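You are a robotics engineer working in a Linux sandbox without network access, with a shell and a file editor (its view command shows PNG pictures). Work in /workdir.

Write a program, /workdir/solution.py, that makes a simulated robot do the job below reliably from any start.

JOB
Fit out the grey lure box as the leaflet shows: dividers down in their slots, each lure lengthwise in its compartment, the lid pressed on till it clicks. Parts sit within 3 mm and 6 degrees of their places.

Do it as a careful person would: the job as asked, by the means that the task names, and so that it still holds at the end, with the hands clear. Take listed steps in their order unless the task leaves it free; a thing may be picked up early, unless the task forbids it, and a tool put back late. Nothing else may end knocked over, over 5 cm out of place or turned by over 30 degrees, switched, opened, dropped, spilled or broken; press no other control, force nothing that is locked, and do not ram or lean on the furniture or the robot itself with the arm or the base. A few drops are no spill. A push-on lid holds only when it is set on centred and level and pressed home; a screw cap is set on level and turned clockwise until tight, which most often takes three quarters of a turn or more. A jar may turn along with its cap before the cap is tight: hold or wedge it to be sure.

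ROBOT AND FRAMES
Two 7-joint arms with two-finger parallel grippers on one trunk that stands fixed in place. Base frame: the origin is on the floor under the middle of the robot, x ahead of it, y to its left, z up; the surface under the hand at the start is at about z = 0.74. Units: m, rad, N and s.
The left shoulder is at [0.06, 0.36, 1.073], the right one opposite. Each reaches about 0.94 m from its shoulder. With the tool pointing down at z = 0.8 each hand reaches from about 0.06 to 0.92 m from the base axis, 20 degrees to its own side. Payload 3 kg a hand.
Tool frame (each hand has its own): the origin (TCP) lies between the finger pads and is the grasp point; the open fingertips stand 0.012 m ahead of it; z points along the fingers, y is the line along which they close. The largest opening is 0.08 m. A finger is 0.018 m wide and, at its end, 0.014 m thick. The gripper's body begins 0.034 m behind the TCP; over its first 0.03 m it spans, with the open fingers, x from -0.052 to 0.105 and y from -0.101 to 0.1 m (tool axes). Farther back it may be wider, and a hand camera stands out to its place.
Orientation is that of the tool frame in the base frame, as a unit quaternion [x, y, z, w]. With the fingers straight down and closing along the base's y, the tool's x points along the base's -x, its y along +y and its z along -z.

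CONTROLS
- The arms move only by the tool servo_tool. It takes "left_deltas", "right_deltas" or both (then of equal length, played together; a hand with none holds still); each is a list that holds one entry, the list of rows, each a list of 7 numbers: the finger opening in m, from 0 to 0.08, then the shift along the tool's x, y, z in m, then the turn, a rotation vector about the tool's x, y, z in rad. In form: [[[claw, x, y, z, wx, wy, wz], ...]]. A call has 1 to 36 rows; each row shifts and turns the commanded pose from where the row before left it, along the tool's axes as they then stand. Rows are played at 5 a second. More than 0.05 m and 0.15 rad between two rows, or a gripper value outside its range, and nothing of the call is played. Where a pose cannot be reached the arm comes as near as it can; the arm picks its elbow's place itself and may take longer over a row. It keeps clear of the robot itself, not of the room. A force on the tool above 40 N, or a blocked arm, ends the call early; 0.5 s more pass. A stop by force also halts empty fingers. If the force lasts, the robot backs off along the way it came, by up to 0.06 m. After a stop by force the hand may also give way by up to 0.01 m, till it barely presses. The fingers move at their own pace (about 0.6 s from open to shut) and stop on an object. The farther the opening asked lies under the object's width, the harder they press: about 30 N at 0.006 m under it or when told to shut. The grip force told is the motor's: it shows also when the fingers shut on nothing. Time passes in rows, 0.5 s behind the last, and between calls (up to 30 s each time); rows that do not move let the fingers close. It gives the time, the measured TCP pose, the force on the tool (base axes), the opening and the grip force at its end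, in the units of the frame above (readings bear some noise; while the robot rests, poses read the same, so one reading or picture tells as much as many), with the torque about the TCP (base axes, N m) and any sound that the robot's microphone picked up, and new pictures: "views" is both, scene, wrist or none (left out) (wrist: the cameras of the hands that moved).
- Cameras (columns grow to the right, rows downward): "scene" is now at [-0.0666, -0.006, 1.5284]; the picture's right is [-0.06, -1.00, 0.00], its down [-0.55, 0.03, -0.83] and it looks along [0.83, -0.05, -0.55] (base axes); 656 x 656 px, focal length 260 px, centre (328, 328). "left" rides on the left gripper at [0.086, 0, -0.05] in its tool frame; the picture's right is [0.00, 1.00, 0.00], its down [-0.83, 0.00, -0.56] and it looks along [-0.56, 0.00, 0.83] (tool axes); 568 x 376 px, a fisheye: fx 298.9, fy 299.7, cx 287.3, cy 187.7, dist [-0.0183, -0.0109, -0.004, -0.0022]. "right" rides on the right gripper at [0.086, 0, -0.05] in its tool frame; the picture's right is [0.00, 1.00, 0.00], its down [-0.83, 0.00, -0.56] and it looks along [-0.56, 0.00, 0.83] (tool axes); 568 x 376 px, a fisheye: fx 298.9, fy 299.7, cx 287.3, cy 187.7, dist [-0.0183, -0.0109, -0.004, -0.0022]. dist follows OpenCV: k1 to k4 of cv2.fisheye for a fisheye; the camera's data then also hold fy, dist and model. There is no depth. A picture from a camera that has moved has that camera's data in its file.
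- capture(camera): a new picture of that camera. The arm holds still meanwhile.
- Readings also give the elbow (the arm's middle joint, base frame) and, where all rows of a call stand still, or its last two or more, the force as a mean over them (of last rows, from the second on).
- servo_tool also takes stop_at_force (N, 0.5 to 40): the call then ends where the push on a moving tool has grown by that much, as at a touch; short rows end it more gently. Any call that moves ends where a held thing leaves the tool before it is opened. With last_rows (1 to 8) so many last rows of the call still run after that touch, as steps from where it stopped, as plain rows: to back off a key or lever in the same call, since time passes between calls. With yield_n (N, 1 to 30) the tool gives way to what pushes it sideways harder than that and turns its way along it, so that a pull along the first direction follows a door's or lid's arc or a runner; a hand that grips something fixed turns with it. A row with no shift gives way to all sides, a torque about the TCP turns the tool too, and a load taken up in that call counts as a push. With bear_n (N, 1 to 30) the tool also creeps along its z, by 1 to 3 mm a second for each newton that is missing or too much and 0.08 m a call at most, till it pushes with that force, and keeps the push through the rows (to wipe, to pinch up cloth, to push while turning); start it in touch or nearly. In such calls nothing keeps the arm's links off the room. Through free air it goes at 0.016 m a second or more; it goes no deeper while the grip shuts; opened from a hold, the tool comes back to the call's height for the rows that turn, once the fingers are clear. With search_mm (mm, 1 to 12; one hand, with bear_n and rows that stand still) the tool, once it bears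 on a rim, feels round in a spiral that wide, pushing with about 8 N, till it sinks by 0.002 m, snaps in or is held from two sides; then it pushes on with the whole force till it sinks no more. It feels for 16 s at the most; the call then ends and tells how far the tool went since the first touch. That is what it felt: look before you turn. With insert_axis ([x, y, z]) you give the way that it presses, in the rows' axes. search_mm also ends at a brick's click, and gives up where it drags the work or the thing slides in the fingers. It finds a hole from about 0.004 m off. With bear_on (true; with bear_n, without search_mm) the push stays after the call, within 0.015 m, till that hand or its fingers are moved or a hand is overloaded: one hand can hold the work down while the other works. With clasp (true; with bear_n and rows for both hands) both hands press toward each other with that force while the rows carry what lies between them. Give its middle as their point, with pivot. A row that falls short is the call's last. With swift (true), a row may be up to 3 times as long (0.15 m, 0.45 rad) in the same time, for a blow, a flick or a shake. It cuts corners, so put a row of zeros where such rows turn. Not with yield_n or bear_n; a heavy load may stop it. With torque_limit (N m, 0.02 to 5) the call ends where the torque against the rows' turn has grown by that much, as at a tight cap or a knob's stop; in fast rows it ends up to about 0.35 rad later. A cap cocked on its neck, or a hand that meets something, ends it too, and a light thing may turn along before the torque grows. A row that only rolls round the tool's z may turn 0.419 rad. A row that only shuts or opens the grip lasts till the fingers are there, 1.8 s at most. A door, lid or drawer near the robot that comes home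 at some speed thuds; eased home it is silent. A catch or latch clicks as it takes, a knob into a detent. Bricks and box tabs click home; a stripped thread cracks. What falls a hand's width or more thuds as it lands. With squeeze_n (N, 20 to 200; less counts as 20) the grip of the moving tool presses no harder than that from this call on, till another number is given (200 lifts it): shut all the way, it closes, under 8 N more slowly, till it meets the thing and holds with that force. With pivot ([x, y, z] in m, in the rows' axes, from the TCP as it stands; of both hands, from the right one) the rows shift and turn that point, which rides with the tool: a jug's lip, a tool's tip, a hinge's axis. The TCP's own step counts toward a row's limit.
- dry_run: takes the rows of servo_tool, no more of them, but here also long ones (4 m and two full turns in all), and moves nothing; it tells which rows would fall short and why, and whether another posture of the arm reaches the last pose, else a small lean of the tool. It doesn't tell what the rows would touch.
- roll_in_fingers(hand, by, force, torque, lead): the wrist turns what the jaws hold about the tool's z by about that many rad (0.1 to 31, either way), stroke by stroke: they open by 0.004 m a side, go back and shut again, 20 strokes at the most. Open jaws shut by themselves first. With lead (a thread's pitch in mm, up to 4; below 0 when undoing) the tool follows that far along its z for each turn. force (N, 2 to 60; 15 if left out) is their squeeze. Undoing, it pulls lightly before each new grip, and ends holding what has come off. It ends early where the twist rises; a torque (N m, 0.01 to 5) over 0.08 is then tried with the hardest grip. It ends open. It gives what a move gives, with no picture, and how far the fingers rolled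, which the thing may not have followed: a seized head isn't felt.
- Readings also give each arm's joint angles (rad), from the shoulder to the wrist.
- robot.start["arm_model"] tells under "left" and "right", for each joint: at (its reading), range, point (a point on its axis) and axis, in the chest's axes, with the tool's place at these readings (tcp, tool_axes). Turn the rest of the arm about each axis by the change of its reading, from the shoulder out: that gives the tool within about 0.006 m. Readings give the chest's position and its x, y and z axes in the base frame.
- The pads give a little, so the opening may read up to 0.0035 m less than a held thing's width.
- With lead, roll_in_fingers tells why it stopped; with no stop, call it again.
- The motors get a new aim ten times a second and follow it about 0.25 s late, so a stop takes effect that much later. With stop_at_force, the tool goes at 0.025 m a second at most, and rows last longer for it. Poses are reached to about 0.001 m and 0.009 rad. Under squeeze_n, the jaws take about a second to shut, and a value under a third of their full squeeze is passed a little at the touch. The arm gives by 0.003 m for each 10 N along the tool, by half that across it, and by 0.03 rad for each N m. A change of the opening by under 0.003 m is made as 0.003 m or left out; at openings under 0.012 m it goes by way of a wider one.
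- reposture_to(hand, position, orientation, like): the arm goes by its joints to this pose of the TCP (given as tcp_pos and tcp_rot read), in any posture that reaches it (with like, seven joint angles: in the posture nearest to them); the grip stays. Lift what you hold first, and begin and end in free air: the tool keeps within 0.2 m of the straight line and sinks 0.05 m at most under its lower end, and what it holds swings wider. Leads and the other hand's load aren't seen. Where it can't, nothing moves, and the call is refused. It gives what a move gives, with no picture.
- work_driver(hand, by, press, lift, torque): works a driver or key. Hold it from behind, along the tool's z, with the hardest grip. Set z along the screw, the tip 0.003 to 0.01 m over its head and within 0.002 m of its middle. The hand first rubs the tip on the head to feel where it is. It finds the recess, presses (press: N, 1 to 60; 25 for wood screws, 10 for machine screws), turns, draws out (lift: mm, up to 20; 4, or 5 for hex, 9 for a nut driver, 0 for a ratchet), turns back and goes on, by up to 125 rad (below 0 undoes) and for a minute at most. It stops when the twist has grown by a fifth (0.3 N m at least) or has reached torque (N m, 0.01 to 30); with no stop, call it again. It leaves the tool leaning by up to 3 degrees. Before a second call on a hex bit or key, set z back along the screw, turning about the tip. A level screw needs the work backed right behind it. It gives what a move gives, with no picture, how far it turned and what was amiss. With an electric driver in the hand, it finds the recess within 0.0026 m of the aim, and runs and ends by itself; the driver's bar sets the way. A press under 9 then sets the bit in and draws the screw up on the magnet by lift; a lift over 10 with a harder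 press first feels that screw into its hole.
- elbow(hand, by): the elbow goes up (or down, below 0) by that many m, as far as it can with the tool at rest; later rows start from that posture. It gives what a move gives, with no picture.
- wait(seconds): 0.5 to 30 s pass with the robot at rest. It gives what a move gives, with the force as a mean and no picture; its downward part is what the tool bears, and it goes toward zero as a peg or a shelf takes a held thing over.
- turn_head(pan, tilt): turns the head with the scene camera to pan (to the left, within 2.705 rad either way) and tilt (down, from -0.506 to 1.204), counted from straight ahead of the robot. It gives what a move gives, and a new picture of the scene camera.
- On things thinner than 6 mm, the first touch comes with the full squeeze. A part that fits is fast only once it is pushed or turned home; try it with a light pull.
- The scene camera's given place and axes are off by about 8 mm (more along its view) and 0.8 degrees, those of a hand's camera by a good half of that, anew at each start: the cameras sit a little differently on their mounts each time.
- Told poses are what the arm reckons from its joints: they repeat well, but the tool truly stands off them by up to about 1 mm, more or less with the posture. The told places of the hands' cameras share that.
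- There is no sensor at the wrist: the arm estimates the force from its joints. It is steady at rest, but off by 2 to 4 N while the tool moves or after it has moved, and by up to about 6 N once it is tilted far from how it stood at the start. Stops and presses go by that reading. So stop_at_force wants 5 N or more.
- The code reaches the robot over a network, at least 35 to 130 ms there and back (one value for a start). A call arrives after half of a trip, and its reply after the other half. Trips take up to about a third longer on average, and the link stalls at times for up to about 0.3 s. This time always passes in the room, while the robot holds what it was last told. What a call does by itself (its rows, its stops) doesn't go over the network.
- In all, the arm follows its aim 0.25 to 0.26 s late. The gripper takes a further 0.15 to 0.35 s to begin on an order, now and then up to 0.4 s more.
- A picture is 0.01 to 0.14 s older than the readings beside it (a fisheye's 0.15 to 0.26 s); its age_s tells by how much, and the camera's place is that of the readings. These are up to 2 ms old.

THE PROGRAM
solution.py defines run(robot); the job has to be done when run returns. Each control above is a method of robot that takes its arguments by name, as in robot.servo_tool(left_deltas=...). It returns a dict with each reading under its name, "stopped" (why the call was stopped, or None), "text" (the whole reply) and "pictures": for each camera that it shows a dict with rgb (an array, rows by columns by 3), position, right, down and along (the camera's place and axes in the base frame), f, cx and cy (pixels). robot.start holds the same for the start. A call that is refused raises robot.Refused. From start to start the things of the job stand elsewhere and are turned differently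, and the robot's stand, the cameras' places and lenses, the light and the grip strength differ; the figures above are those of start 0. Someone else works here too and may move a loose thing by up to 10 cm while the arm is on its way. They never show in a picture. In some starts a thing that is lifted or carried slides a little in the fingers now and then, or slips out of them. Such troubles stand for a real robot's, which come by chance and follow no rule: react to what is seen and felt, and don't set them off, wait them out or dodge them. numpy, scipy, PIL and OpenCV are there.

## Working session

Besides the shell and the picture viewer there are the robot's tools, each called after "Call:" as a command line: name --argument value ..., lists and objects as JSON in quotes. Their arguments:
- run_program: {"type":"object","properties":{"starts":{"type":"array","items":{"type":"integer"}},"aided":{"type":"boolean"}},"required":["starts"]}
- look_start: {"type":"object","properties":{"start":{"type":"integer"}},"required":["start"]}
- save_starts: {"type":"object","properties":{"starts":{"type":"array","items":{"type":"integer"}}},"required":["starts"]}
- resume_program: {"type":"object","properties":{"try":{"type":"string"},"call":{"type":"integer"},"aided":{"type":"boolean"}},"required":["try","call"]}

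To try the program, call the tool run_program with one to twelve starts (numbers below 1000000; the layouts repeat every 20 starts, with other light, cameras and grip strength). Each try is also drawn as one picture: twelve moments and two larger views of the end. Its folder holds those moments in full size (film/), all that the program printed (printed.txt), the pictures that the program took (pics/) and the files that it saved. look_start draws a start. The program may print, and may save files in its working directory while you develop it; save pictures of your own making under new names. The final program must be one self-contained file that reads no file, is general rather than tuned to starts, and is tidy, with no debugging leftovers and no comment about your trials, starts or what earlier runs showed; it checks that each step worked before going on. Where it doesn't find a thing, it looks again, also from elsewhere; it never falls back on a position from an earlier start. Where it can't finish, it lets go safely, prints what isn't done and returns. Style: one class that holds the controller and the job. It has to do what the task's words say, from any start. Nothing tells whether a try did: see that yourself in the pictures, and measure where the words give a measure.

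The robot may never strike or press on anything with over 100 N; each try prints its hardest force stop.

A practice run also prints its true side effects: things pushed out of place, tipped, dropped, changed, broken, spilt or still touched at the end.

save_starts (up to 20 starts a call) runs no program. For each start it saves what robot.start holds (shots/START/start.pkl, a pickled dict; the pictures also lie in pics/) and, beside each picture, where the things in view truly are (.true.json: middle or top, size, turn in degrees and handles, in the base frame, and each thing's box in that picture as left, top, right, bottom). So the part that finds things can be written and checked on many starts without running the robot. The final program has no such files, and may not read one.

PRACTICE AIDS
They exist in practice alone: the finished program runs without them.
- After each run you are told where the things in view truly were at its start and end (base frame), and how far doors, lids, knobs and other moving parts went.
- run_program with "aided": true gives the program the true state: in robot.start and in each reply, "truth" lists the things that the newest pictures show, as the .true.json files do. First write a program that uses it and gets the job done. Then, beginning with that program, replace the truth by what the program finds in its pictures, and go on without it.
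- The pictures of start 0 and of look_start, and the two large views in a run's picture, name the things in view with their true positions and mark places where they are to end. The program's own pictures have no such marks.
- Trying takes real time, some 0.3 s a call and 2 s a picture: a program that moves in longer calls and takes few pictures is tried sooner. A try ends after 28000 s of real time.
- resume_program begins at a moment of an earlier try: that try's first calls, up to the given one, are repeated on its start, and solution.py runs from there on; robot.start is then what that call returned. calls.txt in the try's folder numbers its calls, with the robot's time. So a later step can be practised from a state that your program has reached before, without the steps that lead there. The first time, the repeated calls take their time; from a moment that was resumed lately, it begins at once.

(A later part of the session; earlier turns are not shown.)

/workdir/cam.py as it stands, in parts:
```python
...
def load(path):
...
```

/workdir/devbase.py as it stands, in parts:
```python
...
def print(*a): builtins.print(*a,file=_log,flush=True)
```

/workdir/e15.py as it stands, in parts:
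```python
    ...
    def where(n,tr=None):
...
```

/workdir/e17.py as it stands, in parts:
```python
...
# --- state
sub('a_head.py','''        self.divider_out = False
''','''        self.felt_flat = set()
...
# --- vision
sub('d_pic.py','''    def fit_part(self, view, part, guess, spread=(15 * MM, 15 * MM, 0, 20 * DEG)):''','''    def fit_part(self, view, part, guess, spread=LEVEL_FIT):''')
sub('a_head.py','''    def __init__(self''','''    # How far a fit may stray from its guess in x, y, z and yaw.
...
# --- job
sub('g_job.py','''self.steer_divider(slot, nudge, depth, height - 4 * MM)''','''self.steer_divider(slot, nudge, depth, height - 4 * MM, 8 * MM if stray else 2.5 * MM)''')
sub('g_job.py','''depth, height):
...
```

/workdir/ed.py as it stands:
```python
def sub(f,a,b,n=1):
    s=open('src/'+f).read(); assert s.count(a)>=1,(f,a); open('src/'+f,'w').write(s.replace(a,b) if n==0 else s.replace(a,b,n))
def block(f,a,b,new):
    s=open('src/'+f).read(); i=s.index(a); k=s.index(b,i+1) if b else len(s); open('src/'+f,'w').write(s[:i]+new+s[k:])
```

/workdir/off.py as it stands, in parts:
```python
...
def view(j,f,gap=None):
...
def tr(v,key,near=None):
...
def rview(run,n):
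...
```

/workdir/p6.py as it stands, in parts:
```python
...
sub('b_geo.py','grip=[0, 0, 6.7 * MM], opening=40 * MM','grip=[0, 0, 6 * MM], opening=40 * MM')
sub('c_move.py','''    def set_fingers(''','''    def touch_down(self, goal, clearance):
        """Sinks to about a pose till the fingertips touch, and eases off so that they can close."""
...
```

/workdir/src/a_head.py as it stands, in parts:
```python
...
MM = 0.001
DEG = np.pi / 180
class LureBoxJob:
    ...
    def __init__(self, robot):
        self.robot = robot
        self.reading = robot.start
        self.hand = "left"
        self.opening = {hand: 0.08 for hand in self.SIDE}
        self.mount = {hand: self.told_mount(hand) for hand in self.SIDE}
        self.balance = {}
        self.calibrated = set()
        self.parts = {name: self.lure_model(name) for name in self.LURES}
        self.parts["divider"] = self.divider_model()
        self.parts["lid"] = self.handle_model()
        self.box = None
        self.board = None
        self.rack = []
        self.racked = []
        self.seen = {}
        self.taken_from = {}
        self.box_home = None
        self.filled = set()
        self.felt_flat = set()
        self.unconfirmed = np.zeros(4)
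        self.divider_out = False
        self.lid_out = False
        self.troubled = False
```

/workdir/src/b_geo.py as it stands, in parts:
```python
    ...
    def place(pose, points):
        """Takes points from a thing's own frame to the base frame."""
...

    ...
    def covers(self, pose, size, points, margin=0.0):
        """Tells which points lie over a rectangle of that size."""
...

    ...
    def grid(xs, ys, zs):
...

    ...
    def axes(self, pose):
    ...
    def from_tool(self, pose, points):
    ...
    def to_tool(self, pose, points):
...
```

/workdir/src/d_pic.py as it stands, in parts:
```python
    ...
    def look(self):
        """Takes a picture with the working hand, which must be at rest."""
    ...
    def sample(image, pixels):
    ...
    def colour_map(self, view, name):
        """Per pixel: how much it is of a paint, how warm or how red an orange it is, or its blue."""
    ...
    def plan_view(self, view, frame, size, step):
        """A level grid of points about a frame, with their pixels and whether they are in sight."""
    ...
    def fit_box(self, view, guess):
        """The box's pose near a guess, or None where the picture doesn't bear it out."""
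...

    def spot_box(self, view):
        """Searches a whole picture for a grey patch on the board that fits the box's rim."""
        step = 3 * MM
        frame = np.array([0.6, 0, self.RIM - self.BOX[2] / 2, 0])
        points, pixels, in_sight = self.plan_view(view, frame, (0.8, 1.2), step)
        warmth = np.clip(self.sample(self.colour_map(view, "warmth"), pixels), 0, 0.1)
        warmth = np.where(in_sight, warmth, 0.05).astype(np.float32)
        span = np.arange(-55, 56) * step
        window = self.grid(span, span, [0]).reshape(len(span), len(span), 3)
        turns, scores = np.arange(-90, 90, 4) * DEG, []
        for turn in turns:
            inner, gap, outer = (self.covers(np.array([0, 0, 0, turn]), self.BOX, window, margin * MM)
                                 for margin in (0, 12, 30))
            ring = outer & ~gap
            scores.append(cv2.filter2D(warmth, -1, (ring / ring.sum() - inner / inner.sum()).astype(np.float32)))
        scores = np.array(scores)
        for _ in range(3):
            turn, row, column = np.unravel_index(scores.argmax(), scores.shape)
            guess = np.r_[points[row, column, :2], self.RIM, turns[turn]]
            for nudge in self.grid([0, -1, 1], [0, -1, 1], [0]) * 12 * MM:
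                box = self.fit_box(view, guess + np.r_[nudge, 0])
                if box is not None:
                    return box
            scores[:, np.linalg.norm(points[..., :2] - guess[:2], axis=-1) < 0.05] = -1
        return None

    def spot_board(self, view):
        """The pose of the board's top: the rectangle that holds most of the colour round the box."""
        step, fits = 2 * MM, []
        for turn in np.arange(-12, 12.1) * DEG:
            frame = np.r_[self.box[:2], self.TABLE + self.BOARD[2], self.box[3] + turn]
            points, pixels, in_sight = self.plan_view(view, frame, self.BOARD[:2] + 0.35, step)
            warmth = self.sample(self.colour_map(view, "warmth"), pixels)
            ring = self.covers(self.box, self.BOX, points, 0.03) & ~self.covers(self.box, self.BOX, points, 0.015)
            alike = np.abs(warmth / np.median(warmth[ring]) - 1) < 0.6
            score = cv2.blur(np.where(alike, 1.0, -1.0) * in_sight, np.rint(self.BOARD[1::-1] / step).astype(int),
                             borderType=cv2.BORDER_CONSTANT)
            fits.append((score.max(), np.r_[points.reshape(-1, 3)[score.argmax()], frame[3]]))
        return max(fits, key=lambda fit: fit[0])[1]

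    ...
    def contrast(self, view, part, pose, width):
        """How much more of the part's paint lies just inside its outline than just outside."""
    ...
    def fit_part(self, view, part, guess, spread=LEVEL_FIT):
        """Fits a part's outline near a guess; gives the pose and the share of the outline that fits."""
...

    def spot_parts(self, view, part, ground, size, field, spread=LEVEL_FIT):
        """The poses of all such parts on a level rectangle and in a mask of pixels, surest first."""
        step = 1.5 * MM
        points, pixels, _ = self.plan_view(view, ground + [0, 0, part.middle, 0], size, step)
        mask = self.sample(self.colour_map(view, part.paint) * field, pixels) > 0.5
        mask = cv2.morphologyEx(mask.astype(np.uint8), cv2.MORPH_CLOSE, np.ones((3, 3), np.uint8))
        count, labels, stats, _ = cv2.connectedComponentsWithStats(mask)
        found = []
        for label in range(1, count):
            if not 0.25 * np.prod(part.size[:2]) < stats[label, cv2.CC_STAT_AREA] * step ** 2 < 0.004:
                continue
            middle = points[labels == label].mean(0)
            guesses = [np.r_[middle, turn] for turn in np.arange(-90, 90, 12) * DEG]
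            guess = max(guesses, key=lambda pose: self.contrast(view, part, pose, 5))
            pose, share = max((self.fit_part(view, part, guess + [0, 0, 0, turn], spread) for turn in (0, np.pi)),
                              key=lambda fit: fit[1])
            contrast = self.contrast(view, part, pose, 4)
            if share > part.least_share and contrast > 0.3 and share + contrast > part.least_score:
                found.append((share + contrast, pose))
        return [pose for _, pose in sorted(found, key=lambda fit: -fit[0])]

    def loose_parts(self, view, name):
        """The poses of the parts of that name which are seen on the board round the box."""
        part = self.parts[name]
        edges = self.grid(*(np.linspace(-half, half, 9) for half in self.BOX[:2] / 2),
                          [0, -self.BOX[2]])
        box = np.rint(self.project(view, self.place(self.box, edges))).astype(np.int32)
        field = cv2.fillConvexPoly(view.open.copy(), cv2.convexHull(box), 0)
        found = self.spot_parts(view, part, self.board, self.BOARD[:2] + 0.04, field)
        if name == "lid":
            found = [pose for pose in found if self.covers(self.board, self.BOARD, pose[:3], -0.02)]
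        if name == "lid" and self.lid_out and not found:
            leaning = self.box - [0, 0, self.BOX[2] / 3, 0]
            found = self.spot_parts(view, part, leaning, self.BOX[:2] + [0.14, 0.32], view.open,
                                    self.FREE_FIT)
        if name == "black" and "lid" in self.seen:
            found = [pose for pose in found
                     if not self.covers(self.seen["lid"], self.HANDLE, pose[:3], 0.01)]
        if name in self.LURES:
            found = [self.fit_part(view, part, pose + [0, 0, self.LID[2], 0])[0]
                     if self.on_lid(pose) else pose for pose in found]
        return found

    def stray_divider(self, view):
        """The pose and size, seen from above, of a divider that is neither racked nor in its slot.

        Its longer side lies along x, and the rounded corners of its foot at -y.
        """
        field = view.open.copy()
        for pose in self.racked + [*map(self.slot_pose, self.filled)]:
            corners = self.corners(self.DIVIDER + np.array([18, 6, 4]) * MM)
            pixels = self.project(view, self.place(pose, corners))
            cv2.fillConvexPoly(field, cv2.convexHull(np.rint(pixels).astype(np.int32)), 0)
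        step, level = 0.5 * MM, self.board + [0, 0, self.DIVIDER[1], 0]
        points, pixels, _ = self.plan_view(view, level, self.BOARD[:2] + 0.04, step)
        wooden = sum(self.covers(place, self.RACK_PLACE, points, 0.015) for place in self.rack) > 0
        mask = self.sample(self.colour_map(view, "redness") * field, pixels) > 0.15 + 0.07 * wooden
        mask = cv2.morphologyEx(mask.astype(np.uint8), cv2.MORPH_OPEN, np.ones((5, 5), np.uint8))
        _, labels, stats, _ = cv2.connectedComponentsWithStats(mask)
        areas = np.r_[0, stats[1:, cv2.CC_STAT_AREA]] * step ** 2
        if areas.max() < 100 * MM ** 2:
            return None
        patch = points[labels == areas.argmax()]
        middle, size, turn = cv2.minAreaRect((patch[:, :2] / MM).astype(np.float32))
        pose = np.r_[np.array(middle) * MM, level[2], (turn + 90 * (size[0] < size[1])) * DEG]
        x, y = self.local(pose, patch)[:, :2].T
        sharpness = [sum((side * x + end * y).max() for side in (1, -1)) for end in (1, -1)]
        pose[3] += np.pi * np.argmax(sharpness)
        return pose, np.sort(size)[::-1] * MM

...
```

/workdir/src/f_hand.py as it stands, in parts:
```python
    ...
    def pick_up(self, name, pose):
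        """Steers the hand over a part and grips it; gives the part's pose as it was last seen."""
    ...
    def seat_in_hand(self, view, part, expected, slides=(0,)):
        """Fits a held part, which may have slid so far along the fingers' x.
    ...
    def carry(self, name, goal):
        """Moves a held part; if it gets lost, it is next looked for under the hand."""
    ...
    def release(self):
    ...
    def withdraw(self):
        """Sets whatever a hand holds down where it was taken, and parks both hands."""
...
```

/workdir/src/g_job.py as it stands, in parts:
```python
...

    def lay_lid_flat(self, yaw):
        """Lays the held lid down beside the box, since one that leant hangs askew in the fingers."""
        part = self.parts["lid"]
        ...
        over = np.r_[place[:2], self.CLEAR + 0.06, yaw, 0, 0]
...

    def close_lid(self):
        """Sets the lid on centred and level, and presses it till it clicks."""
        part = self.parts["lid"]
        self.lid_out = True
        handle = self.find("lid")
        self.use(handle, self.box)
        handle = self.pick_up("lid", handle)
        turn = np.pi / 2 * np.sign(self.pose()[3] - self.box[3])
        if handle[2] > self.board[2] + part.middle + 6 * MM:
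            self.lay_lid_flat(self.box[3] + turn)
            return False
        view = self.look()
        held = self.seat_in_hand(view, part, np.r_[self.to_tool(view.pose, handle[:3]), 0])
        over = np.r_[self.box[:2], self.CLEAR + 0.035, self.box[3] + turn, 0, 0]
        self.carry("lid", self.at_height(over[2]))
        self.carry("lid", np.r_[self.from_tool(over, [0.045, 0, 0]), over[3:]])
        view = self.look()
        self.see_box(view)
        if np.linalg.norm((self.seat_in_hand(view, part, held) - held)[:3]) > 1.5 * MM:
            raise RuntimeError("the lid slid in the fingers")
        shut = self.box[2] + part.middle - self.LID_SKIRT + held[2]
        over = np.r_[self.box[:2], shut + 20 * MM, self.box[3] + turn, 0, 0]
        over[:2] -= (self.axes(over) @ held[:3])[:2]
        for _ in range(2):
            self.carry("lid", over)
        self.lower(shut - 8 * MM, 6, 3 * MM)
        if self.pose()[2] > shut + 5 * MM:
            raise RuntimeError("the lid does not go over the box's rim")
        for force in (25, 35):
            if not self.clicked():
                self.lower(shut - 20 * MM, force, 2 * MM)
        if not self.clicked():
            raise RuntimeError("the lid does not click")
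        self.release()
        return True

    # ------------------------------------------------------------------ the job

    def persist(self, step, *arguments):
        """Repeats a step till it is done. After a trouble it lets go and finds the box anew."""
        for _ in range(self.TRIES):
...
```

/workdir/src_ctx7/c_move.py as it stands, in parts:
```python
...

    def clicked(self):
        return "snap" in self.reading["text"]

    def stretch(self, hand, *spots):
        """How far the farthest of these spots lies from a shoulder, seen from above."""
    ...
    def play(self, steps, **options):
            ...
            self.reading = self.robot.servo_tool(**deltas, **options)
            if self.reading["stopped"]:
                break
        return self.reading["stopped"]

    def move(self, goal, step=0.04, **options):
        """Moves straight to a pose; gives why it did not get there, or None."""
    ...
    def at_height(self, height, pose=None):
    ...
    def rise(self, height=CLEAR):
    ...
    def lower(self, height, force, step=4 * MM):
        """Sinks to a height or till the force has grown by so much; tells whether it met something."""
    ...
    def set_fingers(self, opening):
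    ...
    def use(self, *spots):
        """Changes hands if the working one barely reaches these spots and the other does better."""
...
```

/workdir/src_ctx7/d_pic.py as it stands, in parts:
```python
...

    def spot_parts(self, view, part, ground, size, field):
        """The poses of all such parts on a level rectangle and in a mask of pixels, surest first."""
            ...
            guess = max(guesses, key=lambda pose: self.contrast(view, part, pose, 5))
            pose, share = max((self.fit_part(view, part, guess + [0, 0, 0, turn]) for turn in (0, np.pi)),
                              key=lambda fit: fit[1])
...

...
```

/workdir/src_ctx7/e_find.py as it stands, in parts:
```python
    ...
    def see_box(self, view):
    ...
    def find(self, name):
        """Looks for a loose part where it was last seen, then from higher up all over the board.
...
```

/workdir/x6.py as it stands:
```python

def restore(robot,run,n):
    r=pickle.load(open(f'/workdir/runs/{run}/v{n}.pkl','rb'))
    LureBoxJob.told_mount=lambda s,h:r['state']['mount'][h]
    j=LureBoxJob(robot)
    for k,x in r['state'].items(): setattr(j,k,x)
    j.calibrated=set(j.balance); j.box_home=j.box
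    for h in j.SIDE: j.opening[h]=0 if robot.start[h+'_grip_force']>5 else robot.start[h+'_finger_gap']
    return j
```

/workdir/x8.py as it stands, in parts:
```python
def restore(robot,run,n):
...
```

View /workdir/v/o.png

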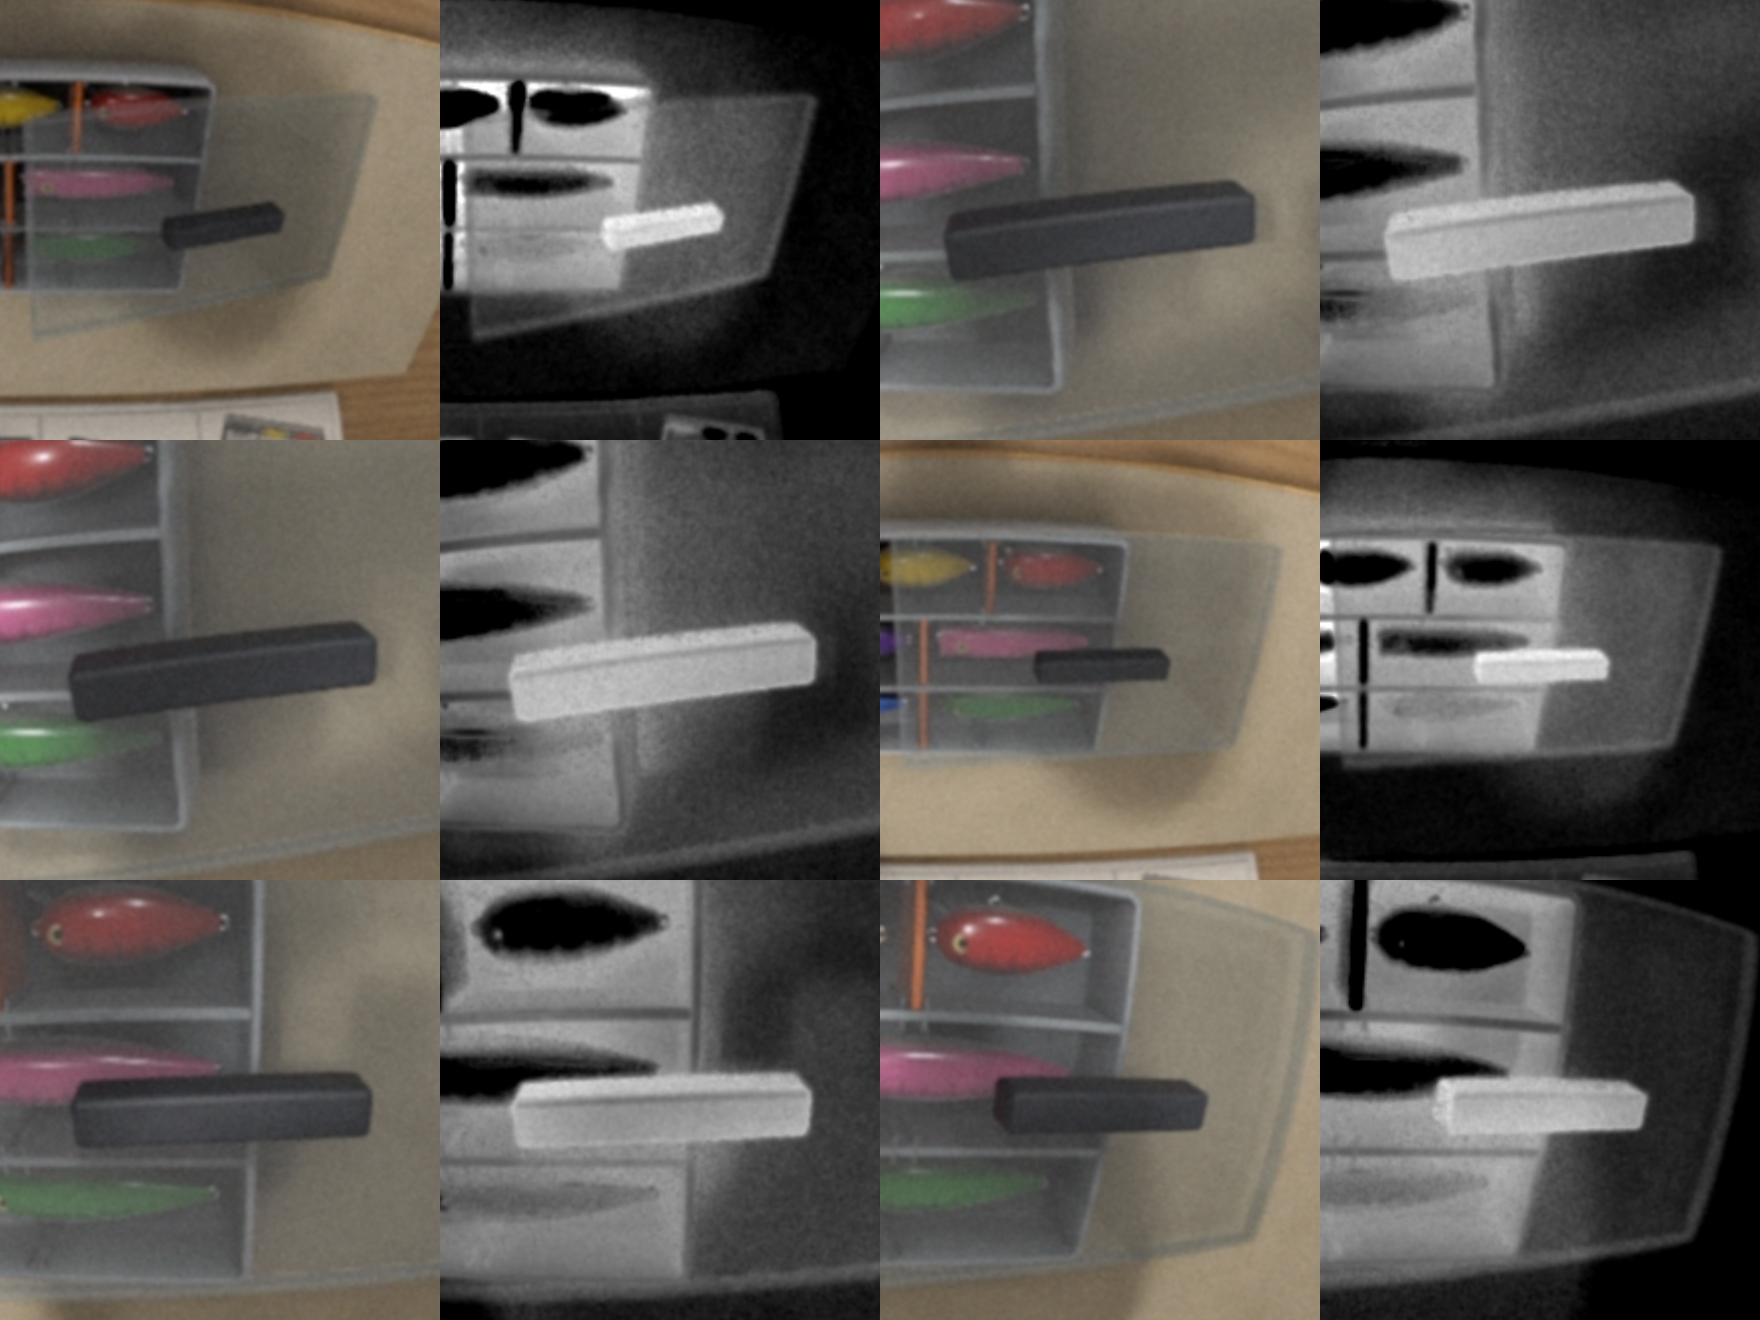

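```bash
cd /workdir && cat > e18.py <<'E'
from ed import *
block('d_pic.py','    def spot_box','    def spot_board','''    def bright_patches(self, plan, points, size, ring, count):
        """The poses of rectangles that stand out most in a plan view from a ring so far round them."""
        step = points[0, 1] - points[0, 0]
        half = int((np.hypot(*size[:2]) / 2 + 1.5 * ring[1]) / np.linalg.norm(step))
        span = np.arange(-half, half + 1) * np.linalg.norm(step)
        window = self.grid(span, span, [0]).reshape(len(span), len(span), 3)
        turns, scores = np.arange(-90, 90, 4) * DEG, []
        for turn in turns:
            inner, gap, outer = (self.covers(np.array([0, 0, 0, turn]), size, window, margin)
                                 for margin in (0, *ring))
            kernel = inner / inner.sum() - (outer & ~gap) / (outer & ~gap).sum()
            scores.append(cv2.filter2D(np.float32(plan), -1, np.float32(kernel)))
        scores = np.array(scores)
        for _ in range(count):
            turn, row, column = np.unravel_index(scores.argmax(), scores.shape)
            yield np.r_[points[row, column], turns[turn]]
            scores[:, np.linalg.norm(points - points[row, column], axis=-1) < size[0] / 3] = -np.inf

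    def spot_box(self, view):
        """Searches a whole picture for a grey patch on the board that fits the box's rim."""
        frame = np.array([0.6, 0, self.RIM - self.BOX[2] / 2, 0])
        points, pixels, in_sight = self.plan_view(view, frame, (0.8, 1.2), 3 * MM)
        warmth = np.clip(self.sample(self.colour_map(view, "warmth"), pixels), 0, 0.1)
        grey = np.where(in_sight, -warmth, -0.05)
        for patch in self.bright_patches(grey, points, self.BOX, (12 * MM, 30 * MM), 3):
            for nudge in self.grid([0, -1, 1], [0, -1, 1], [0]) * 12 * MM:
                box = self.fit_box(view, self.at_height(self.RIM, patch + np.r_[nudge, 0]))
                if box is not None:
                    return box
        return None

''')
sub('d_pic.py','''        step = points[0, 1] - points[0, 0]
        half = int((np.hypot(*size[:2]) / 2 + 1.5 * ring[1]) / np.linalg.norm(step))
        span = np.arange(-half, half + 1) * np.linalg.norm(step)
''','''        step = np.linalg.norm(points[0, 1] - points[0, 0])
        half = int((np.hypot(*size[:2]) / 2 + 1.5 * ring[1]) / step)
        span = np.arange(-half, half + 1) * step
''')
sub('d_pic.py','''size, field, spread=LEVEL_FIT):''','''size, field):''')
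sub('d_pic.py','''guess + [0, 0, 0, turn], spread) for''','''guess + [0, 0, 0, turn]) for''')
sub('d_pic.py','''        if name == "lid" and self.lid_out and not found:
            leaning = self.box - [0, 0, self.BOX[2] / 3, 0]
            found = self.spot_parts(view, part, leaning, self.BOX[:2] + [0.14, 0.32], view.open,
                                    self.FREE_FIT)
''','''        if name == "lid" and self.lid_out and not found:
            found = self.fallen_lid(view)
''')
sub('d_pic.py','''    def stray_divider''','''    def fallen_lid(self, view):
        """The poses that fit the handle of a lid which lies or leans on the box, surest first."""
        part = self.parts["lid"]
        frame = np.r_[self.box[:2], self.RIM + part.middle / 2, 0]
        points, pixels, in_sight = self.plan_view(view, frame, (0.36, 0.56), 2 * MM)
        dark = np.clip(self.sample(self.colour_map(view, "black"), pixels), 0.3, 1.2)
        fits = [self.fit_part(view, part, patch, self.FREE_FIT) for patch in self.bright_patches(
            np.where(in_sight, dark, 0.7), points, self.HANDLE, (5 * MM, 11 * MM), 8)]
        return [pose for pose, share in sorted(fits, key=lambda fit: -fit[1])
                if share > 0.65 and self.contrast(view, part, pose, 4) > 0.2]

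    def stray_divider''')
E
python3 e18.py; cat > t1.py <<'E'
from off import *
import time
def test(run,ns):
  for n in ns:
    j,v=rview(run,n); j.lid_out=True
    part=j.parts['lid']; t=tr(v,'lid')
    got=[]; f=j.fit_part
    def g(*a): r=f(*a); got.append(r); return r
    j.fit_part=g; t0=time.time(); r=j.fallen_lid(v); dt=time.time()-t0
    c=np.array(t['centre']) if t else np.zeros(3)
    sc=[(np.linalg.norm((p[:3]-c)[:2])<0.02,round(s,2),round(float(j.contrast(v,part,p,4)),2)) for p,s in got]
    print(run,n,t and ((c-j.box[:3])*1000,t['tilt']),'true',[(i,*s[1:]) for i,s in enumerate(sc) if s[0]],'false',max([s[1:] for s in sc if not s[0]]),'%.1fs'%dt)
test('045_start8',[1,2,6,7,11,12,13,15,22,23,31,32,33,34,35,36,37,38,41])
test('042_start8',[92,93,94,95,96])
for s in (4,9,14,17,18):
    n=len(glob.glob(f'runs/042_start{s}/v*.pkl')); test(f'042_start{s}',[n-4,n-6,n-9,n-12])
E
python3 t1.py
```

```text
045_start8 1 (array([  8.96, 207.41,  -3.8 ]), 9) true [] false (np.float64(0.94), 0.8) 0.4s
045_start8 2 (array([  9.16, 208.18,  -3.88]), 9) true [(0, np.float64(0.87), 0.78), (1, np.float64(0.61), 0.5)] false (np.float64(0.53), 0.43) 0.3s
045_start8 6 (array([ 19.16, 148.18,   1.12]), 10) true [(0, np.float64(0.96), 0.8)] false (np.float64(0.81), 0.65) 0.4s
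045_start8 7 (array([ 19.4 , 149.38,   0.82]), 10) true [(0, np.float64(0.86), 0.68)] false (np.float64(0.63), 0.53) 0.4s
045_start8 11 (array([ 11.4 , 122.38,   5.82]), 13) true [(0, np.float64(0.91), 0.71)] false (np.float64(0.58), 0.48) 0.4s
045_start8 12 (array([ 11.51, 121.27,   6.18]), 13) true [(0, np.float64(0.8), 0.54)] false (np.float64(0.59), 0.6) 0.4s
045_start8 13 (array([ 11.51, 121.27,   6.18]), 13) true [(2, np.float64(0.77), 0.62)] false (np.float64(0.69), 0.52) 0.4s
045_start8 15 (array([ 11.51, 121.27,   6.18]), 13) true [] false (np.float64(0.67), 0.59) 0.4s
045_start8 22 (array([ 11.51, 121.27,   6.18]), 13) true [(0, np.float64(0.91), 0.7)] false (np.float64(0.59), 0.58) 0.3s
045_start8 23 (array([ 11.87, 119.98,   6.24]), 13) true [(0, np.float64(0.79), 0.57)] false (np.float64(0.62), 0.54) 0.4s
045_start8 31 (array([ 0.87, 96.98,  6.24]), 3) true [(0, np.float64(0.93), 0.66)] false (np.float64(0.7), 0.46) 0.3s
045_start8 32 (array([ 0.12, 98.06,  5.25]), 3) true [(3, np.float64(0.89), 0.54)] false (np.float64(0.66), 0.61) 0.3s
045_start8 33 (array([ 0.12, 98.06,  5.25]), 3) true [(2, np.float64(0.91), 0.59)] false (np.float64(0.63), 0.57) 0.3s
045_start8 34 (array([ 0.12, 98.06,  5.25]), 3) true [(3, np.float64(0.63), 0.49)] false (np.float64(0.68), 0.58) 0.4s
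045_start8 35 (array([ 0.12, 98.06,  5.25]), 3) true [(0, np.float64(0.85), 0.57), (6, np.float64(0.62), 0.41)] false (np.float64(0.77), 0.6) 0.3s
045_start8 36 (array([ 0.12, 98.06,  5.25]), 3) true [(6, np.float64(0.79), 0.4), (7, np.float64(0.51), 0.38)] false (np.float64(0.73), 0.7) 0.4s
045_start8 37 (array([ 0.12, 98.06,  5.25]), 3) true [] false (np.float64(0.76), 0.67) 0.4s
045_start8 38 (array([ 0.12, 98.06,  5.25]), 3) true [] false (np.float64(0.78), 0.74) 0.3s
045_start8 41 (array([ 0.45, 98.85,  5.66]), 3) true [(2, np.float64(0.88), 0.61)] false (np.float64(0.68), 0.62) 0.4s
042_start8 92 (array([  8.96, 196.41,  -4.8 ]), 9) true [] false (np.float64(0.94), 0.8) 0.4s
042_start8 93 (array([  9.09, 196.97,  -3.93]), 9) true [(0, np.float64(0.85), 0.77)] false (np.float64(0.58), 0.49) 0.3s
042_start8 94 (array([  9.09, 196.97,  -3.93]), 9) true [(2, np.float64(0.58), 0.58)] false (np.float64(0.93), 0.8) 0.3s
042_start8 95 (array([  9.09, 196.97,  -3.93]), 9) true [] false (np.float64(0.76), 0.59) 0.3s
042_start8 96 (array([  9.09, 196.97,  -3.93]), 9) true [(0, np.float64(0.89), 0.76), (6, np.float64(0.66), 0.57)] false (np.float64(0.79), 0.31) 0.3s
042_start4 80 (array([-17.36, 236.02, -22.56]), 0) true [] false (np.float64(0.64), 0.48) 0.3s
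042_start4 78 (array([-17.47, 236.3 , -22.21]), 0) true [(0, np.float64(0.97), 0.67), (2, np.float64(0.65), 0.53)] false (np.float64(0.67), 0.65) 0.3s
042_start4 75 (array([-16.8 , 236.03, -21.25]), 0) true [(4, np.float64(0.96), 0.67)] false (np.float64(0.64), 0.56) 0.3s
042_start4 72 (array([-17.23, 236.25, -22.45]), 0) true [] false (np.float64(0.6), 0.36) 0.3s
042_start9 106 (array([-19.57, 266.03, -22.56]), 0) true [] false (np.float64(0.66), 0.56) 0.3s
042_start9 104 (array([-19.52, 266.14, -22.53]), 0) true [(1, np.float64(0.97), 0.63)] false (np.float64(0.64), 0.54) 0.3s
042_start9 101 (array([-19.49, 266.78, -22.27]), 0) true [] false (np.float64(0.65), 0.47) 0.3s
042_start9 98 (array([-18.99, 265.48, -22.83]), 0) true [] false (np.float64(0.69), 0.59) 0.4s
042_start14 80 (array([-44.31, 244.54, -21.65]), 0) true [] false (np.float64(0.59), 0.41) 0.3s
042_start14 78 (array([-44.52, 244.55, -20.71]), 0) true [(0, np.float64(0.98), 0.65), (2, np.float64(0.65), 0.46)] false (np.float64(0.61), 0.47) 0.3s
042_start14 75 (array([-43.76, 244.59, -21.34]), 0) true [(5, np.float64(0.97), 0.78)] false (np.float64(0.57), 0.34) 0.3s
042_start14 72 (array([-43.57, 244.02, -21.69]), 0) true [] false (np.float64(0.65), 0.39) 0.3s
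042_start17 149 (array([-23.6 , 273.58, -21.14]), 0) true [] false (np.float64(0.65), 0.52) 0.3s
042_start17 147 (array([-23.1 , 273.74, -21.7 ]), 0) true [] false (np.float64(0.64), 0.53) 0.3s
042_start17 144 (array([-23.23, 274.09, -21.07]), 0) true [] false (np.float64(0.67), 0.48) 0.3s
042_start17 141 (array([-24.15, 272.7 , -20.99]), 0) true [] false (np.float64(0.7), 0.6) 0.3s
042_start18 83 (array([-10.81, 261.4 , -22.73]), 0) true [] false (np.float64(0.66), 0.5) 0.3s
042_start18 81 (array([-10.9 , 260.82, -21.14]), 0) true [(2, np.float64(0.99), 0.76), (6, np.float64(0.56), 0.48)] false (np.float64(0.53), 0.31) 0.3s
042_start18 78 (array([-10.89, 260.55, -20.88]), 0) true [] false (np.float64(0.72), 0.62) 0.3s
042_start18 75 (array([-10.58, 260.  , -21.92]), 0) true [] false (np.float64(0.6), 0.38) 0.3s
```

```bash
cd /workdir && cat > e19.py <<'E'
from ed import *
sub('d_pic.py','''        """The poses that fit the handle of a lid which lies or leans on the box, surest first."""''','''        """The pose, if any, that fits the handle of a lid which lies or leans on the box."""''')
sub('d_pic.py','''        fits = [self.fit_part(view, part, patch, self.FREE_FIT) for patch in self.bright_patches(
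            np.where(in_sight, dark, 0.7), points, self.HANDLE, (5 * MM, 11 * MM), 8)]
        return [pose for pose, share in sorted(fits, key=lambda fit: -fit[1])
                if share > 0.65 and self.contrast(view, part, pose, 4) > 0.2]
''','''        patches = self.bright_patches(np.where(in_sight, dark, 0.7), points, self.HANDLE,
                                      (5 * MM, 11 * MM), 12)
        pose, share = max((self.fit_part(view, part, patch, self.FREE_FIT) for patch in patches),
                          key=lambda fit: fit[1])
        return [pose] if share > 0.72 else []
''')
E
python3 e19.py; sed -i 's/^SEED=.*/SEED=2; YS=[0.17,0.11,0.085,0.06,0.035,0.01,0.13]/' x7.py; cat x6.py x7.py > x8.py; ./dev.sh x8.py
```

```text
(no output)
```

Call:
resume_program --try "runs/042_start8" --call 342 --aided true

```text
start 8: the program ran to its end; ended at 1025 s after 332 calls; force stops 0; side effects: lure lid is still touched; picture: runs/046_start8/film.png
truly, at the start (base frame, m): orange divider middle [0.508, -0.065, 0.771], turned -90.0 degrees; orange divider middle [0.508, -0.107, 0.771], turned -90.0 degrees; orange divider middle [0.508, -0.149, 0.771], turned -90.0 degrees; orange divider middle [0.508, -0.191, 0.771], turned -90.0 degrees; green minnow lure middle [0.63, -0.095, 0.762], turned -77.0 degrees; blue minnow lure middle [0.705, 0.16, 0.762], turned -77.0 degrees; pink popper lure middle [0.575, -0.095, 0.763], turned -88.0 degrees; purple pencil lure middle [0.705, 0.03, 0.762], turned -77.0 degrees; red crankbait lure middle [0.575, -0.205, 0.763], turned -82.0 degrees; yellow crankbait lure middle [0.725, 0.27, 0.763], turned -82.0 degrees; black crankbait lure middle [0.685, -0.095, 0.763], turned -82.0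 degrees; clear lid middle [0.588, 0.378, 0.767], turned -99.0 degrees; grey lure box middle [0.575, 0.1, 0.771], turned -90.0 degrees; lure packing board middle [0.62, 0.1, 0.753], turned -90.0 degrees; lure box leaflet middle [0.887, 0.193, 0.873], turned -91.0 degrees
truly, at the end (base frame, m): orange divider middle [0.619, 0.1, 0.772], turned -90.0 degrees; orange divider middle [0.575, 0.101, 0.772], turned -90.0 degrees; orange divider middle [0.531, 0.136, 0.772], turned -90.0 degrees; orange divider middle [0.531, 0.065, 0.772], turned -90.0 degrees; green minnow lure middle [0.62, 0.153, 0.766], turned -115.0 degrees; blue minnow lure middle [0.62, 0.047, 0.766], turned -114.0 degrees; pink popper lure middle [0.575, 0.153, 0.767], turned -97.0 degrees; purple pencil lure middle [0.576, 0.048, 0.766], turned -115.0 degrees; red crankbait lure middle [0.531, 0.171, 0.767], turned -110.0 degrees; yellow crankbait lure middle [0.531, 0.1, 0.767], turned -109.0 degrees; black crankbait lure middle [0.531, 0.03, 0.767], turned -110.0 degrees; clear lid middle [0.569, 0.267, 0.863], turned 161.0 degrees; grey lure box middle [0.575, 0.1, 0.771], turned -90.0 degrees; lure packing board middle [0.62, 0.1, 0.753], turned -90.0 degrees; lure box leaflet middle [0.887, 0.193, 0.873], turned -91.0 degrees
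felt 0.7909
0 0.17189053381793534 True
felt 0.8035
1 0.08558532617360144 True
felt 0.8037
2 0.08174577163132177 True
felt 0.8045
3 0.05446177163575947 True
felt 0.8054
Trouble: the arm fell short
felt 0.8052
Trouble: the arm fell short
felt 0.8049
Trouble: the arm fell short
felt 0.8051
Trouble: the arm fell short
felt 0.805
Trouble: the arm fell short
felt 0.805
Trouble: the arm fell short
felt 0.8054
Trouble: the arm fell short
felt 0.8054
Trouble: the arm fell short
4 0.031711760959420375 False
```

```bash
cd /workdir && cut -c1-200 runs/046_start8/log.txt | sed -n '40,100p'; python3 - <<'E'
import pickle
s=pickle.load(open('/workdir/shots/8/start.pkl','rb'))
for h in('left','right'):
    print(h,[ (round(j['range'][0],2),round(j['range'][1],2)) for j in s['arm_model'][h]['joints']] if 'joints' in s['arm_model'][h] else s['arm_model'][h])
E
```

```text
- pick_up (lid, [ -0.9 249.1 772.3  90. ]) = [ -0.2 249.7 771.4  90.2] gap 0.0136
> withdraw () t 605.2 left q [-1.8 -0.7  2.2] max q1 2.35
> find_box () t 611.4 left q [-1.4 -0.8  0.9] max q1 2.35
< find_box  = v17 
- find (lid) = [ 20.7  54.7 806.1  88.2] 
  - lower (0.8041, 6, 0.0015) = True at [ 21.5  55.7 810.3 -92.4  -0.   -0.3] F [0.0, 0.8, 4.1] 
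 - touch_down ([ 21.6  55.8 812.1 -92.6   0.    0. ], 0.001) = None at [ 21.5  55.7 810.5 -92.5  -0.   -0.3]
- pick_up (lid, [ 20.7  54.7 806.1  88.2]) = [ 21.6  55.8 804.5  87.4] gap 0.0139
> lay_lid_flat (-1.571) t 628.4 left q [-1.8 -0.9  2.1] max q1 2.35
 - lower (0.7795, 6, 0.015) = False at [  0.5 249.7 780.4 -90.3   0.4   0.2] F [0.2, -0.1, 3.2] 
- find (lid) = [  0.6 248.9 772.3  90. ] 
  - lower (0.7703, 6, 0.0015) = True at [  0.1 248.2 776.6 -90.2  -0.   -0.2] F [-0.5, 1.2, 2.6] 
 - touch_down ([  0.7 249.  778.3 -90.1   0.    0. ], 0.001) = None at [  0.2 248.2 777.4 -90.    0.   -0.2]
- pick_up (lid, [  0.6 248.9 772.3  90. ]) = [  0.7 249.  771.4  89.9] gap 0.0136
> withdraw () t 656.4 left q [-1.6 -0.8  2. ] max q1 2.35
> find_box () t 665.4 left q [-0.8 -0.5  0.4] max q1 2.35
< find_box  = v22 
- find (lid) = [-17.1  32.4 804.1 -84.8] 
  - lower (0.8021, 6, 0.0015) = True at [-16.5  33.5 810.2  93.4   0.3  -0.3] F [0.4, 0.2, 2.0] 
 - touch_down ([-17.1  34.1 810.1  93.8   0.    0. ], 0.001) = None at [-17.6  33.2 811.4  93.4   0.3  -0.3]
- pick_up (lid, [-17.1  32.4 804.1 -84.8]) = [-17.1  34.1 805.4 -86.2] gap 0.0139
> lay_lid_flat (-1.567) t 699.6 right q [0.2 1.  0.8] max q1 2.35
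! lay_lid_flat the arm fell short
> withdraw () t 704.4 right q [0.8 1.3 0.4] max q1 2.35
 - lower (0.8119, 8) = False at [-18.   33.6 812.3  93.6   0.1  -0.2] F [1.1, 0.1, 0.7] 
> find_box () t 722.5 right q [-0.8 -0.5  0.4] max q1 2.35
< find_box  = v30 
- find (lid) = [-16.5  34.6 800.4 -85.6] 
  - lower (0.7984, 6, 0.0015) = True at [-18.6  35.5 810.5  93.9  -0.1  -0.1] F [0.7, 0.3, 1.5] 
 - touch_down ([-18.6  35.3 806.4  94.1   0.    0. ], 0.001) = None at [-18.5  35.3 811.2  93.8  -0.1  -0.1]
- pick_up (lid, [-16.5  34.6 800.4 -85.6]) = [-18.6  35.3 805.2 -85.9] gap 0.0139
> lay_lid_flat (-1.57) t 756.9 right q [-1.8 -0.9  2.5] max q1 2.35
! lay_lid_flat the arm fell short
> withdraw () t 761.7 right q [-2.1 -1.4  2.3] max q1 2.35
 - lower (0.8116, 8) = False at [-17.7  36.3 812.9  93.6  -0.2  -0.2] F [1.8, -0.3, 1.3] 
> find_box () t 780.2 right q [-1.1 -0.6  0.7] max q1 2.35
< find_box  = v40 
- find (lid) = [-17.1  36.  798.8 -85.5] 
  - lower (0.7968, 6, 0.0015) = True at [-18.5  37.7 810.5  94.   -0.1  -0.2] F [1.3, 1.1, 2.6] 
 - touch_down ([-19.4  37.5 804.8  94.1   0.    0. ], 0.001) = None at [-19.5  37.5 810.9  94.   -0.1  -0.2]
- pick_up (lid, [-17.1  36.  798.8 -85.5]) = [-19.4  37.5 804.9 -85.9] gap 0.0139
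> lay_lid_flat (-1.57) t 814.5 right q [-1.7 -1.   2.3] max q1 2.35
! lay_lid_flat the arm fell short
> withdraw () t 819.2 right q [-2.  -1.4  2.1] max q1 2.35
 - lower (0.8114, 8) = True at [-18.9  38.1 814.7  94.2  -0.5  -0.5] F [1.2, -0.6, 2.1] 
> find_box () t 837.1 right q [-1.3 -0.8  0.9] max q1 2.35
< find_box  = v50 
- find (lid) = [-17.9  36.9 802.4 -85. ] 
  - lower (0.8004, 6, 0.0015) = True at [-18.8  35.5 810.5  94.   -0.2  -0.3] F [0.2, 0.1, 1.6] 
 - touch_down ([-19.   36.1 808.4  93.9   0.    0. ], 0.001) = None at [-19.6  35.5 811.1  94.   -0.2  -0.3]
- pick_up (lid, [-17.9  36.9 802.4 -85. ]) = [-19.   36.1 805.1 -86.1] gap 0.0139
> lay_lid_flat (-1.571) t 854.6 right q [-1.6 -1.2  2.1] max q1 2.35
! lay_lid_flat the arm fell short
> withdraw () t 859.8 right q [-2.1 -1.4  2.1] max q1 2.35
 - lower (0.8114, 8) = True at [-18.6  34.4 819.   94.4  -1.   -0.8] F [1.7, 0.4, 2.0] 
> find_box () t 878.0 right q [-1.4 -0.8  0.9] max q1 2.35
< find_box  = v53 
- find (lid) = [-18.2  35.9 803.  -84.9] 
  - lower (0.801, 6, 0.0015) = True at [-19.4  34.8 810.4  94.   -0.1  -0.2] F [1.3, 0.0, 1.4] 
 - touch_down ([-19.3  35.2 809.   94.    0.    0. ], 0.001) = None at [-19.5  35.  811.   93.9  -0.1  -0.2]
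- pick_up (lid, [-18.2  35.9 803.  -84.9]) = [-19.3  35.2 805.  -86. ] gap 0.0139
left {'at': [0.28798, -0.17331, 0.0946, 2.29633, 0.01868, 1.01788, 0.37036], 'range': [[-2.86234, 2.86234], [-1.72788, 1.72788], [-2.86234, 2.86234], [0.10472, 3.03687], [-2.86234, 2.86234], [-0.57596, 3.12414], [-3.64774, 2.07694]], 'point': [[0.06, 0.36, 0.0], [0.06, 0.36, 0.0], [0.0077, 0.3755, 0.3113], [0.0831, 0.345, 0.3254], [0.4274, 0.2093, 0.194], [0.4274, 0.2093, 0.194], [0.5094, 0.1774, 0.087]], 'axis': [[0.0, 0.0, -1.0], [0.284, 0.9588, 0.0], [0.1654, -0.049, -0.985], [0.372, 0.9281, 0.0163], [-0.793, 0.3087, 0.5252], [0.363, 0.9318, 0.0005], [-0.0002, -0.0004, 1.0]], 'slides': [False, False, False, False, False, False, False], 'tcp': [0.5095, 0.1775, -0.013], 'tool_axes': [[-1.0, 0.001, -0.0002], [0.001, 1.0, 0.0004], [0.0002, 0.0004, -1.0]]}
right {'at': [0.20054, -0.13073, 0.10734, 2.23577, 0.01606, 1.03568, 0.29897], 'range': [[-2.86234, 2.86234], [-1.72788, 1.72788], [-2.86234, 2.86234], [0.10472, 3.03687], [-2.86234, 2.86234], [-0.57596, 3.12414], [-3.64774, 2.07694]], 'point': [[0.06, -0.36, 0.0], [0.06, -0.36, 0.0], [0.0196, -0.3682, 0.3133], [0.0976, -0.3433, 0.324], [0.4531, -0.2325, 0.1992], [0.4531, -0.2325, 0.1992], [0.5372, -0.2066, 0.0922]], 'axis': [[0.0, 0.0, 1.0], [-0.1992, 0.98, 0.0], [-0.1277, -0.026, 0.9915], [-0.3021, 0.9532, -0.014], [0.8222, 0.2531, -0.5099], [-0.2943, 0.9557, -0.0001], [0.0001, -0.0001, -1.0]], 'slides': [False, False, False, False, False, False, False], 'tcp': [0.5372, -0.2066, -0.0078], 'tool_axes': [[-1.0, 0.0003, -0.0001], [0.0003, 1.0, -0.0001], [0.0001, -0.0001, -1.0]]}
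```

```bash
cd /workdir && grep -ho "heard: [a-z ,]*" runs/0[234]*/log.txt | sort | uniq -c; grep -h "heard" runs/0[234]*/log.txt | grep -v "snap" | cut -c1-200 | head -5; cat > e20.py <<'E'
from ed import *
sub('c_move.py','''    def clicked(self):
        return "snap" in self.reading["text"]

''','')
sub('c_move.py','''            if self.reading["stopped"]:
                break
''','''            self.clicked |= self.lid_out and "snap" in self.reading["text"]
            if self.reading["stopped"]:
                break
''')
sub('a_head.py','''        self.lid_out = False
''','''        self.lid_out = False
        self.clicked = False
''')
block('g_job.py','    def lay_lid_flat','    # ------------------------------------------------------------------ the job','''    def close_lid(self):
        """Sets the lid on centred and level, and presses it till it clicks."""
        self.lid_out = True
        beside = self.place(self.box, [0, 0.25, self.parts["lid"].middle - self.BOX[2]])
        if not self.clicked:
            handle = self.find("lid")
            self.use(handle, self.box, beside)
            handle = self.pick_up("lid", handle)
        if not self.clicked:
            turn = np.pi / 2 * np.sign(self.pose()[3] - self.box[3])
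            if handle[2] > beside[2] + 6 * MM:
                self.lay_lid_flat(np.r_[beside, self.box[3] + turn])
                return False
            self.set_lid_on(handle, turn)
        for force in (25, 35):
            if not self.clicked:
                self.lower(self.pose()[2] - 20 * MM, force, 2 * MM)
        if not self.clicked:
            raise RuntimeError("the lid does not click")
        self.release()
        return True

    def lay_lid_flat(self, place):
        """Lays the held lid on the board: one that has leant on the box hangs askew in the hand."""
        over = np.r_[place[:2], self.CLEAR + 0.06, place[3], 0, 0]
        self.carry("lid", self.at_height(over[2]))
        self.carry("lid", over)
        self.lower(place[2] + self.parts["lid"].grip[2], 6, 15 * MM)
        self.release()
        self.seen["lid"] = place
        self.rise(over[2])

    def set_lid_on(self, handle, turn):
        """Carries the held lid over the box and lowers it till its skirt is round the rim."""
        part = self.parts["lid"]
        view = self.look()
        held = self.seat_in_hand(view, part, np.r_[self.to_tool(view.pose, handle[:3]), 0])
        over = np.r_[self.box[:2], self.CLEAR + 0.035, self.box[3] + turn, 0, 0]
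        self.carry("lid", self.at_height(over[2]))
        self.carry("lid", np.r_[self.from_tool(over, [0.045, 0, 0]), over[3:]])
        view = self.look()
        self.see_box(view)
        if np.linalg.norm((self.seat_in_hand(view, part, held) - held)[:3]) > 1.5 * MM:
            raise RuntimeError("the lid slid in the fingers")
        shut = self.box[2] + part.middle - self.LID_SKIRT + held[2]
        over = np.r_[self.box[:2], shut + 20 * MM, self.box[3] + turn, 0, 0]
        over[:2] -= (self.axes(over) @ held[:3])[:2]
        for _ in range(2):
            self.carry("lid", over)
        self.lower(shut - 8 * MM, 6, 3 * MM)
        if self.pose()[2] > shut + 5 * MM:
            raise RuntimeError("the lid does not go over the box's rim")

''')
E
python3 e20.py; cat > x7.py <<'E'

def run(robot):
    j=restore(robot,'042_start8',91)
    j.lid_out=True
    rng=np.random.default_rng(SEED)
    for k,y in enumerate(YS):
        if k:
            h=j.find('lid'); h=j.pick_up('lid',h)
        j.move(j.at_height(0.85))
        y=y+rng.normal()*0.01*(y>0)
        j.move(np.r_[j.box[0]+rng.normal()*0.02*(y>0),j.box[1]+y,0.85,-np.pi/2+rng.normal()*0.15*(y>0),0,0])
        if y==0: j.move(j.at_height(0.825))
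        j.set_fingers(0.04); j.seen['lid']=np.r_[j.pose()[:2],j.seen['lid'][2:]]
        j.troubled=True
        ok=j.persist(lambda: j.close_lid() or True); print(k,y,ok,j.clicked)
        if not ok or j.clicked: break
    print(j.persist(j.close_lid))
    j.withdraw()
SEED=3; YS=[0.17,0.035,0.015,0.12,0]
E
cat x6.py x7.py > x8.py; ./dev.sh x8.py
```

```text
     40 heard: snap
      1 heard: thud
  * play stopped in row 3 (right hand): the held thing left the tool; the commanded pose is now the measured one ['heard: thud'] [  57.1 -293.2  840.6  -45.3   -0.2   -0.3] 0.0238
```

Call:
resume_program --try "runs/042_start8" --call 342 --aided true

```text
start 8: the program ran to its end; ended at 493 s after 31 calls; force stops 0; side effects: none; picture: runs/047_start8/film.png
truly, at the start (base frame, m): orange divider middle [0.508, -0.065, 0.771], turned -90.0 degrees; orange divider middle [0.508, -0.107, 0.771], turned -90.0 degrees; orange divider middle [0.508, -0.149, 0.771], turned -90.0 degrees; orange divider middle [0.508, -0.191, 0.771], turned -90.0 degrees; green minnow lure middle [0.63, -0.095, 0.762], turned -77.0 degrees; blue minnow lure middle [0.705, 0.16, 0.762], turned -77.0 degrees; pink popper lure middle [0.575, -0.095, 0.763], turned -88.0 degrees; purple pencil lure middle [0.705, 0.03, 0.762], turned -77.0 degrees; red crankbait lure middle [0.575, -0.205, 0.763], turned -82.0 degrees; yellow crankbait lure middle [0.725, 0.27, 0.763], turned -82.0 degrees; black crankbait lure middle [0.685, -0.095, 0.763], turned -82.0 degrees; clear lid middle [0.588, 0.378, 0.767], turned -99.0 degrees; grey lure box middle [0.575, 0.1, 0.771], turned -90.0 degrees; lure packing board middle [0.62, 0.1, 0.753], turned -90.0 degrees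; lure box leaflet middle [0.887, 0.193, 0.873], turned -91.0 degrees
truly, at the end (base frame, m): orange divider middle [0.619, 0.101, 0.772], turned -90.0 degrees; orange divider middle [0.575, 0.102, 0.772], turned -90.0 degrees; orange divider middle [0.531, 0.137, 0.772], turned -90.0 degrees; orange divider middle [0.531, 0.066, 0.772], turned -90.0 degrees; green minnow lure middle [0.62, 0.154, 0.766], turned -76.0 degrees; blue minnow lure middle [0.62, 0.048, 0.766], turned -75.0 degrees; pink popper lure middle [0.575, 0.154, 0.767], turned -89.0 degrees; purple pencil lure middle [0.576, 0.048, 0.766], turned -75.0 degrees; red crankbait lure middle [0.53, 0.172, 0.767], turned -81.0 degrees; yellow crankbait lure middle [0.531, 0.101, 0.767], turned -80.0 degrees; black crankbait lure middle [0.531, 0.031, 0.767], turned -81.0 degrees; clear lid middle [0.575, 0.102, 0.794], turned -90.0 degrees
0 0.19040919121385183 True True
True
```

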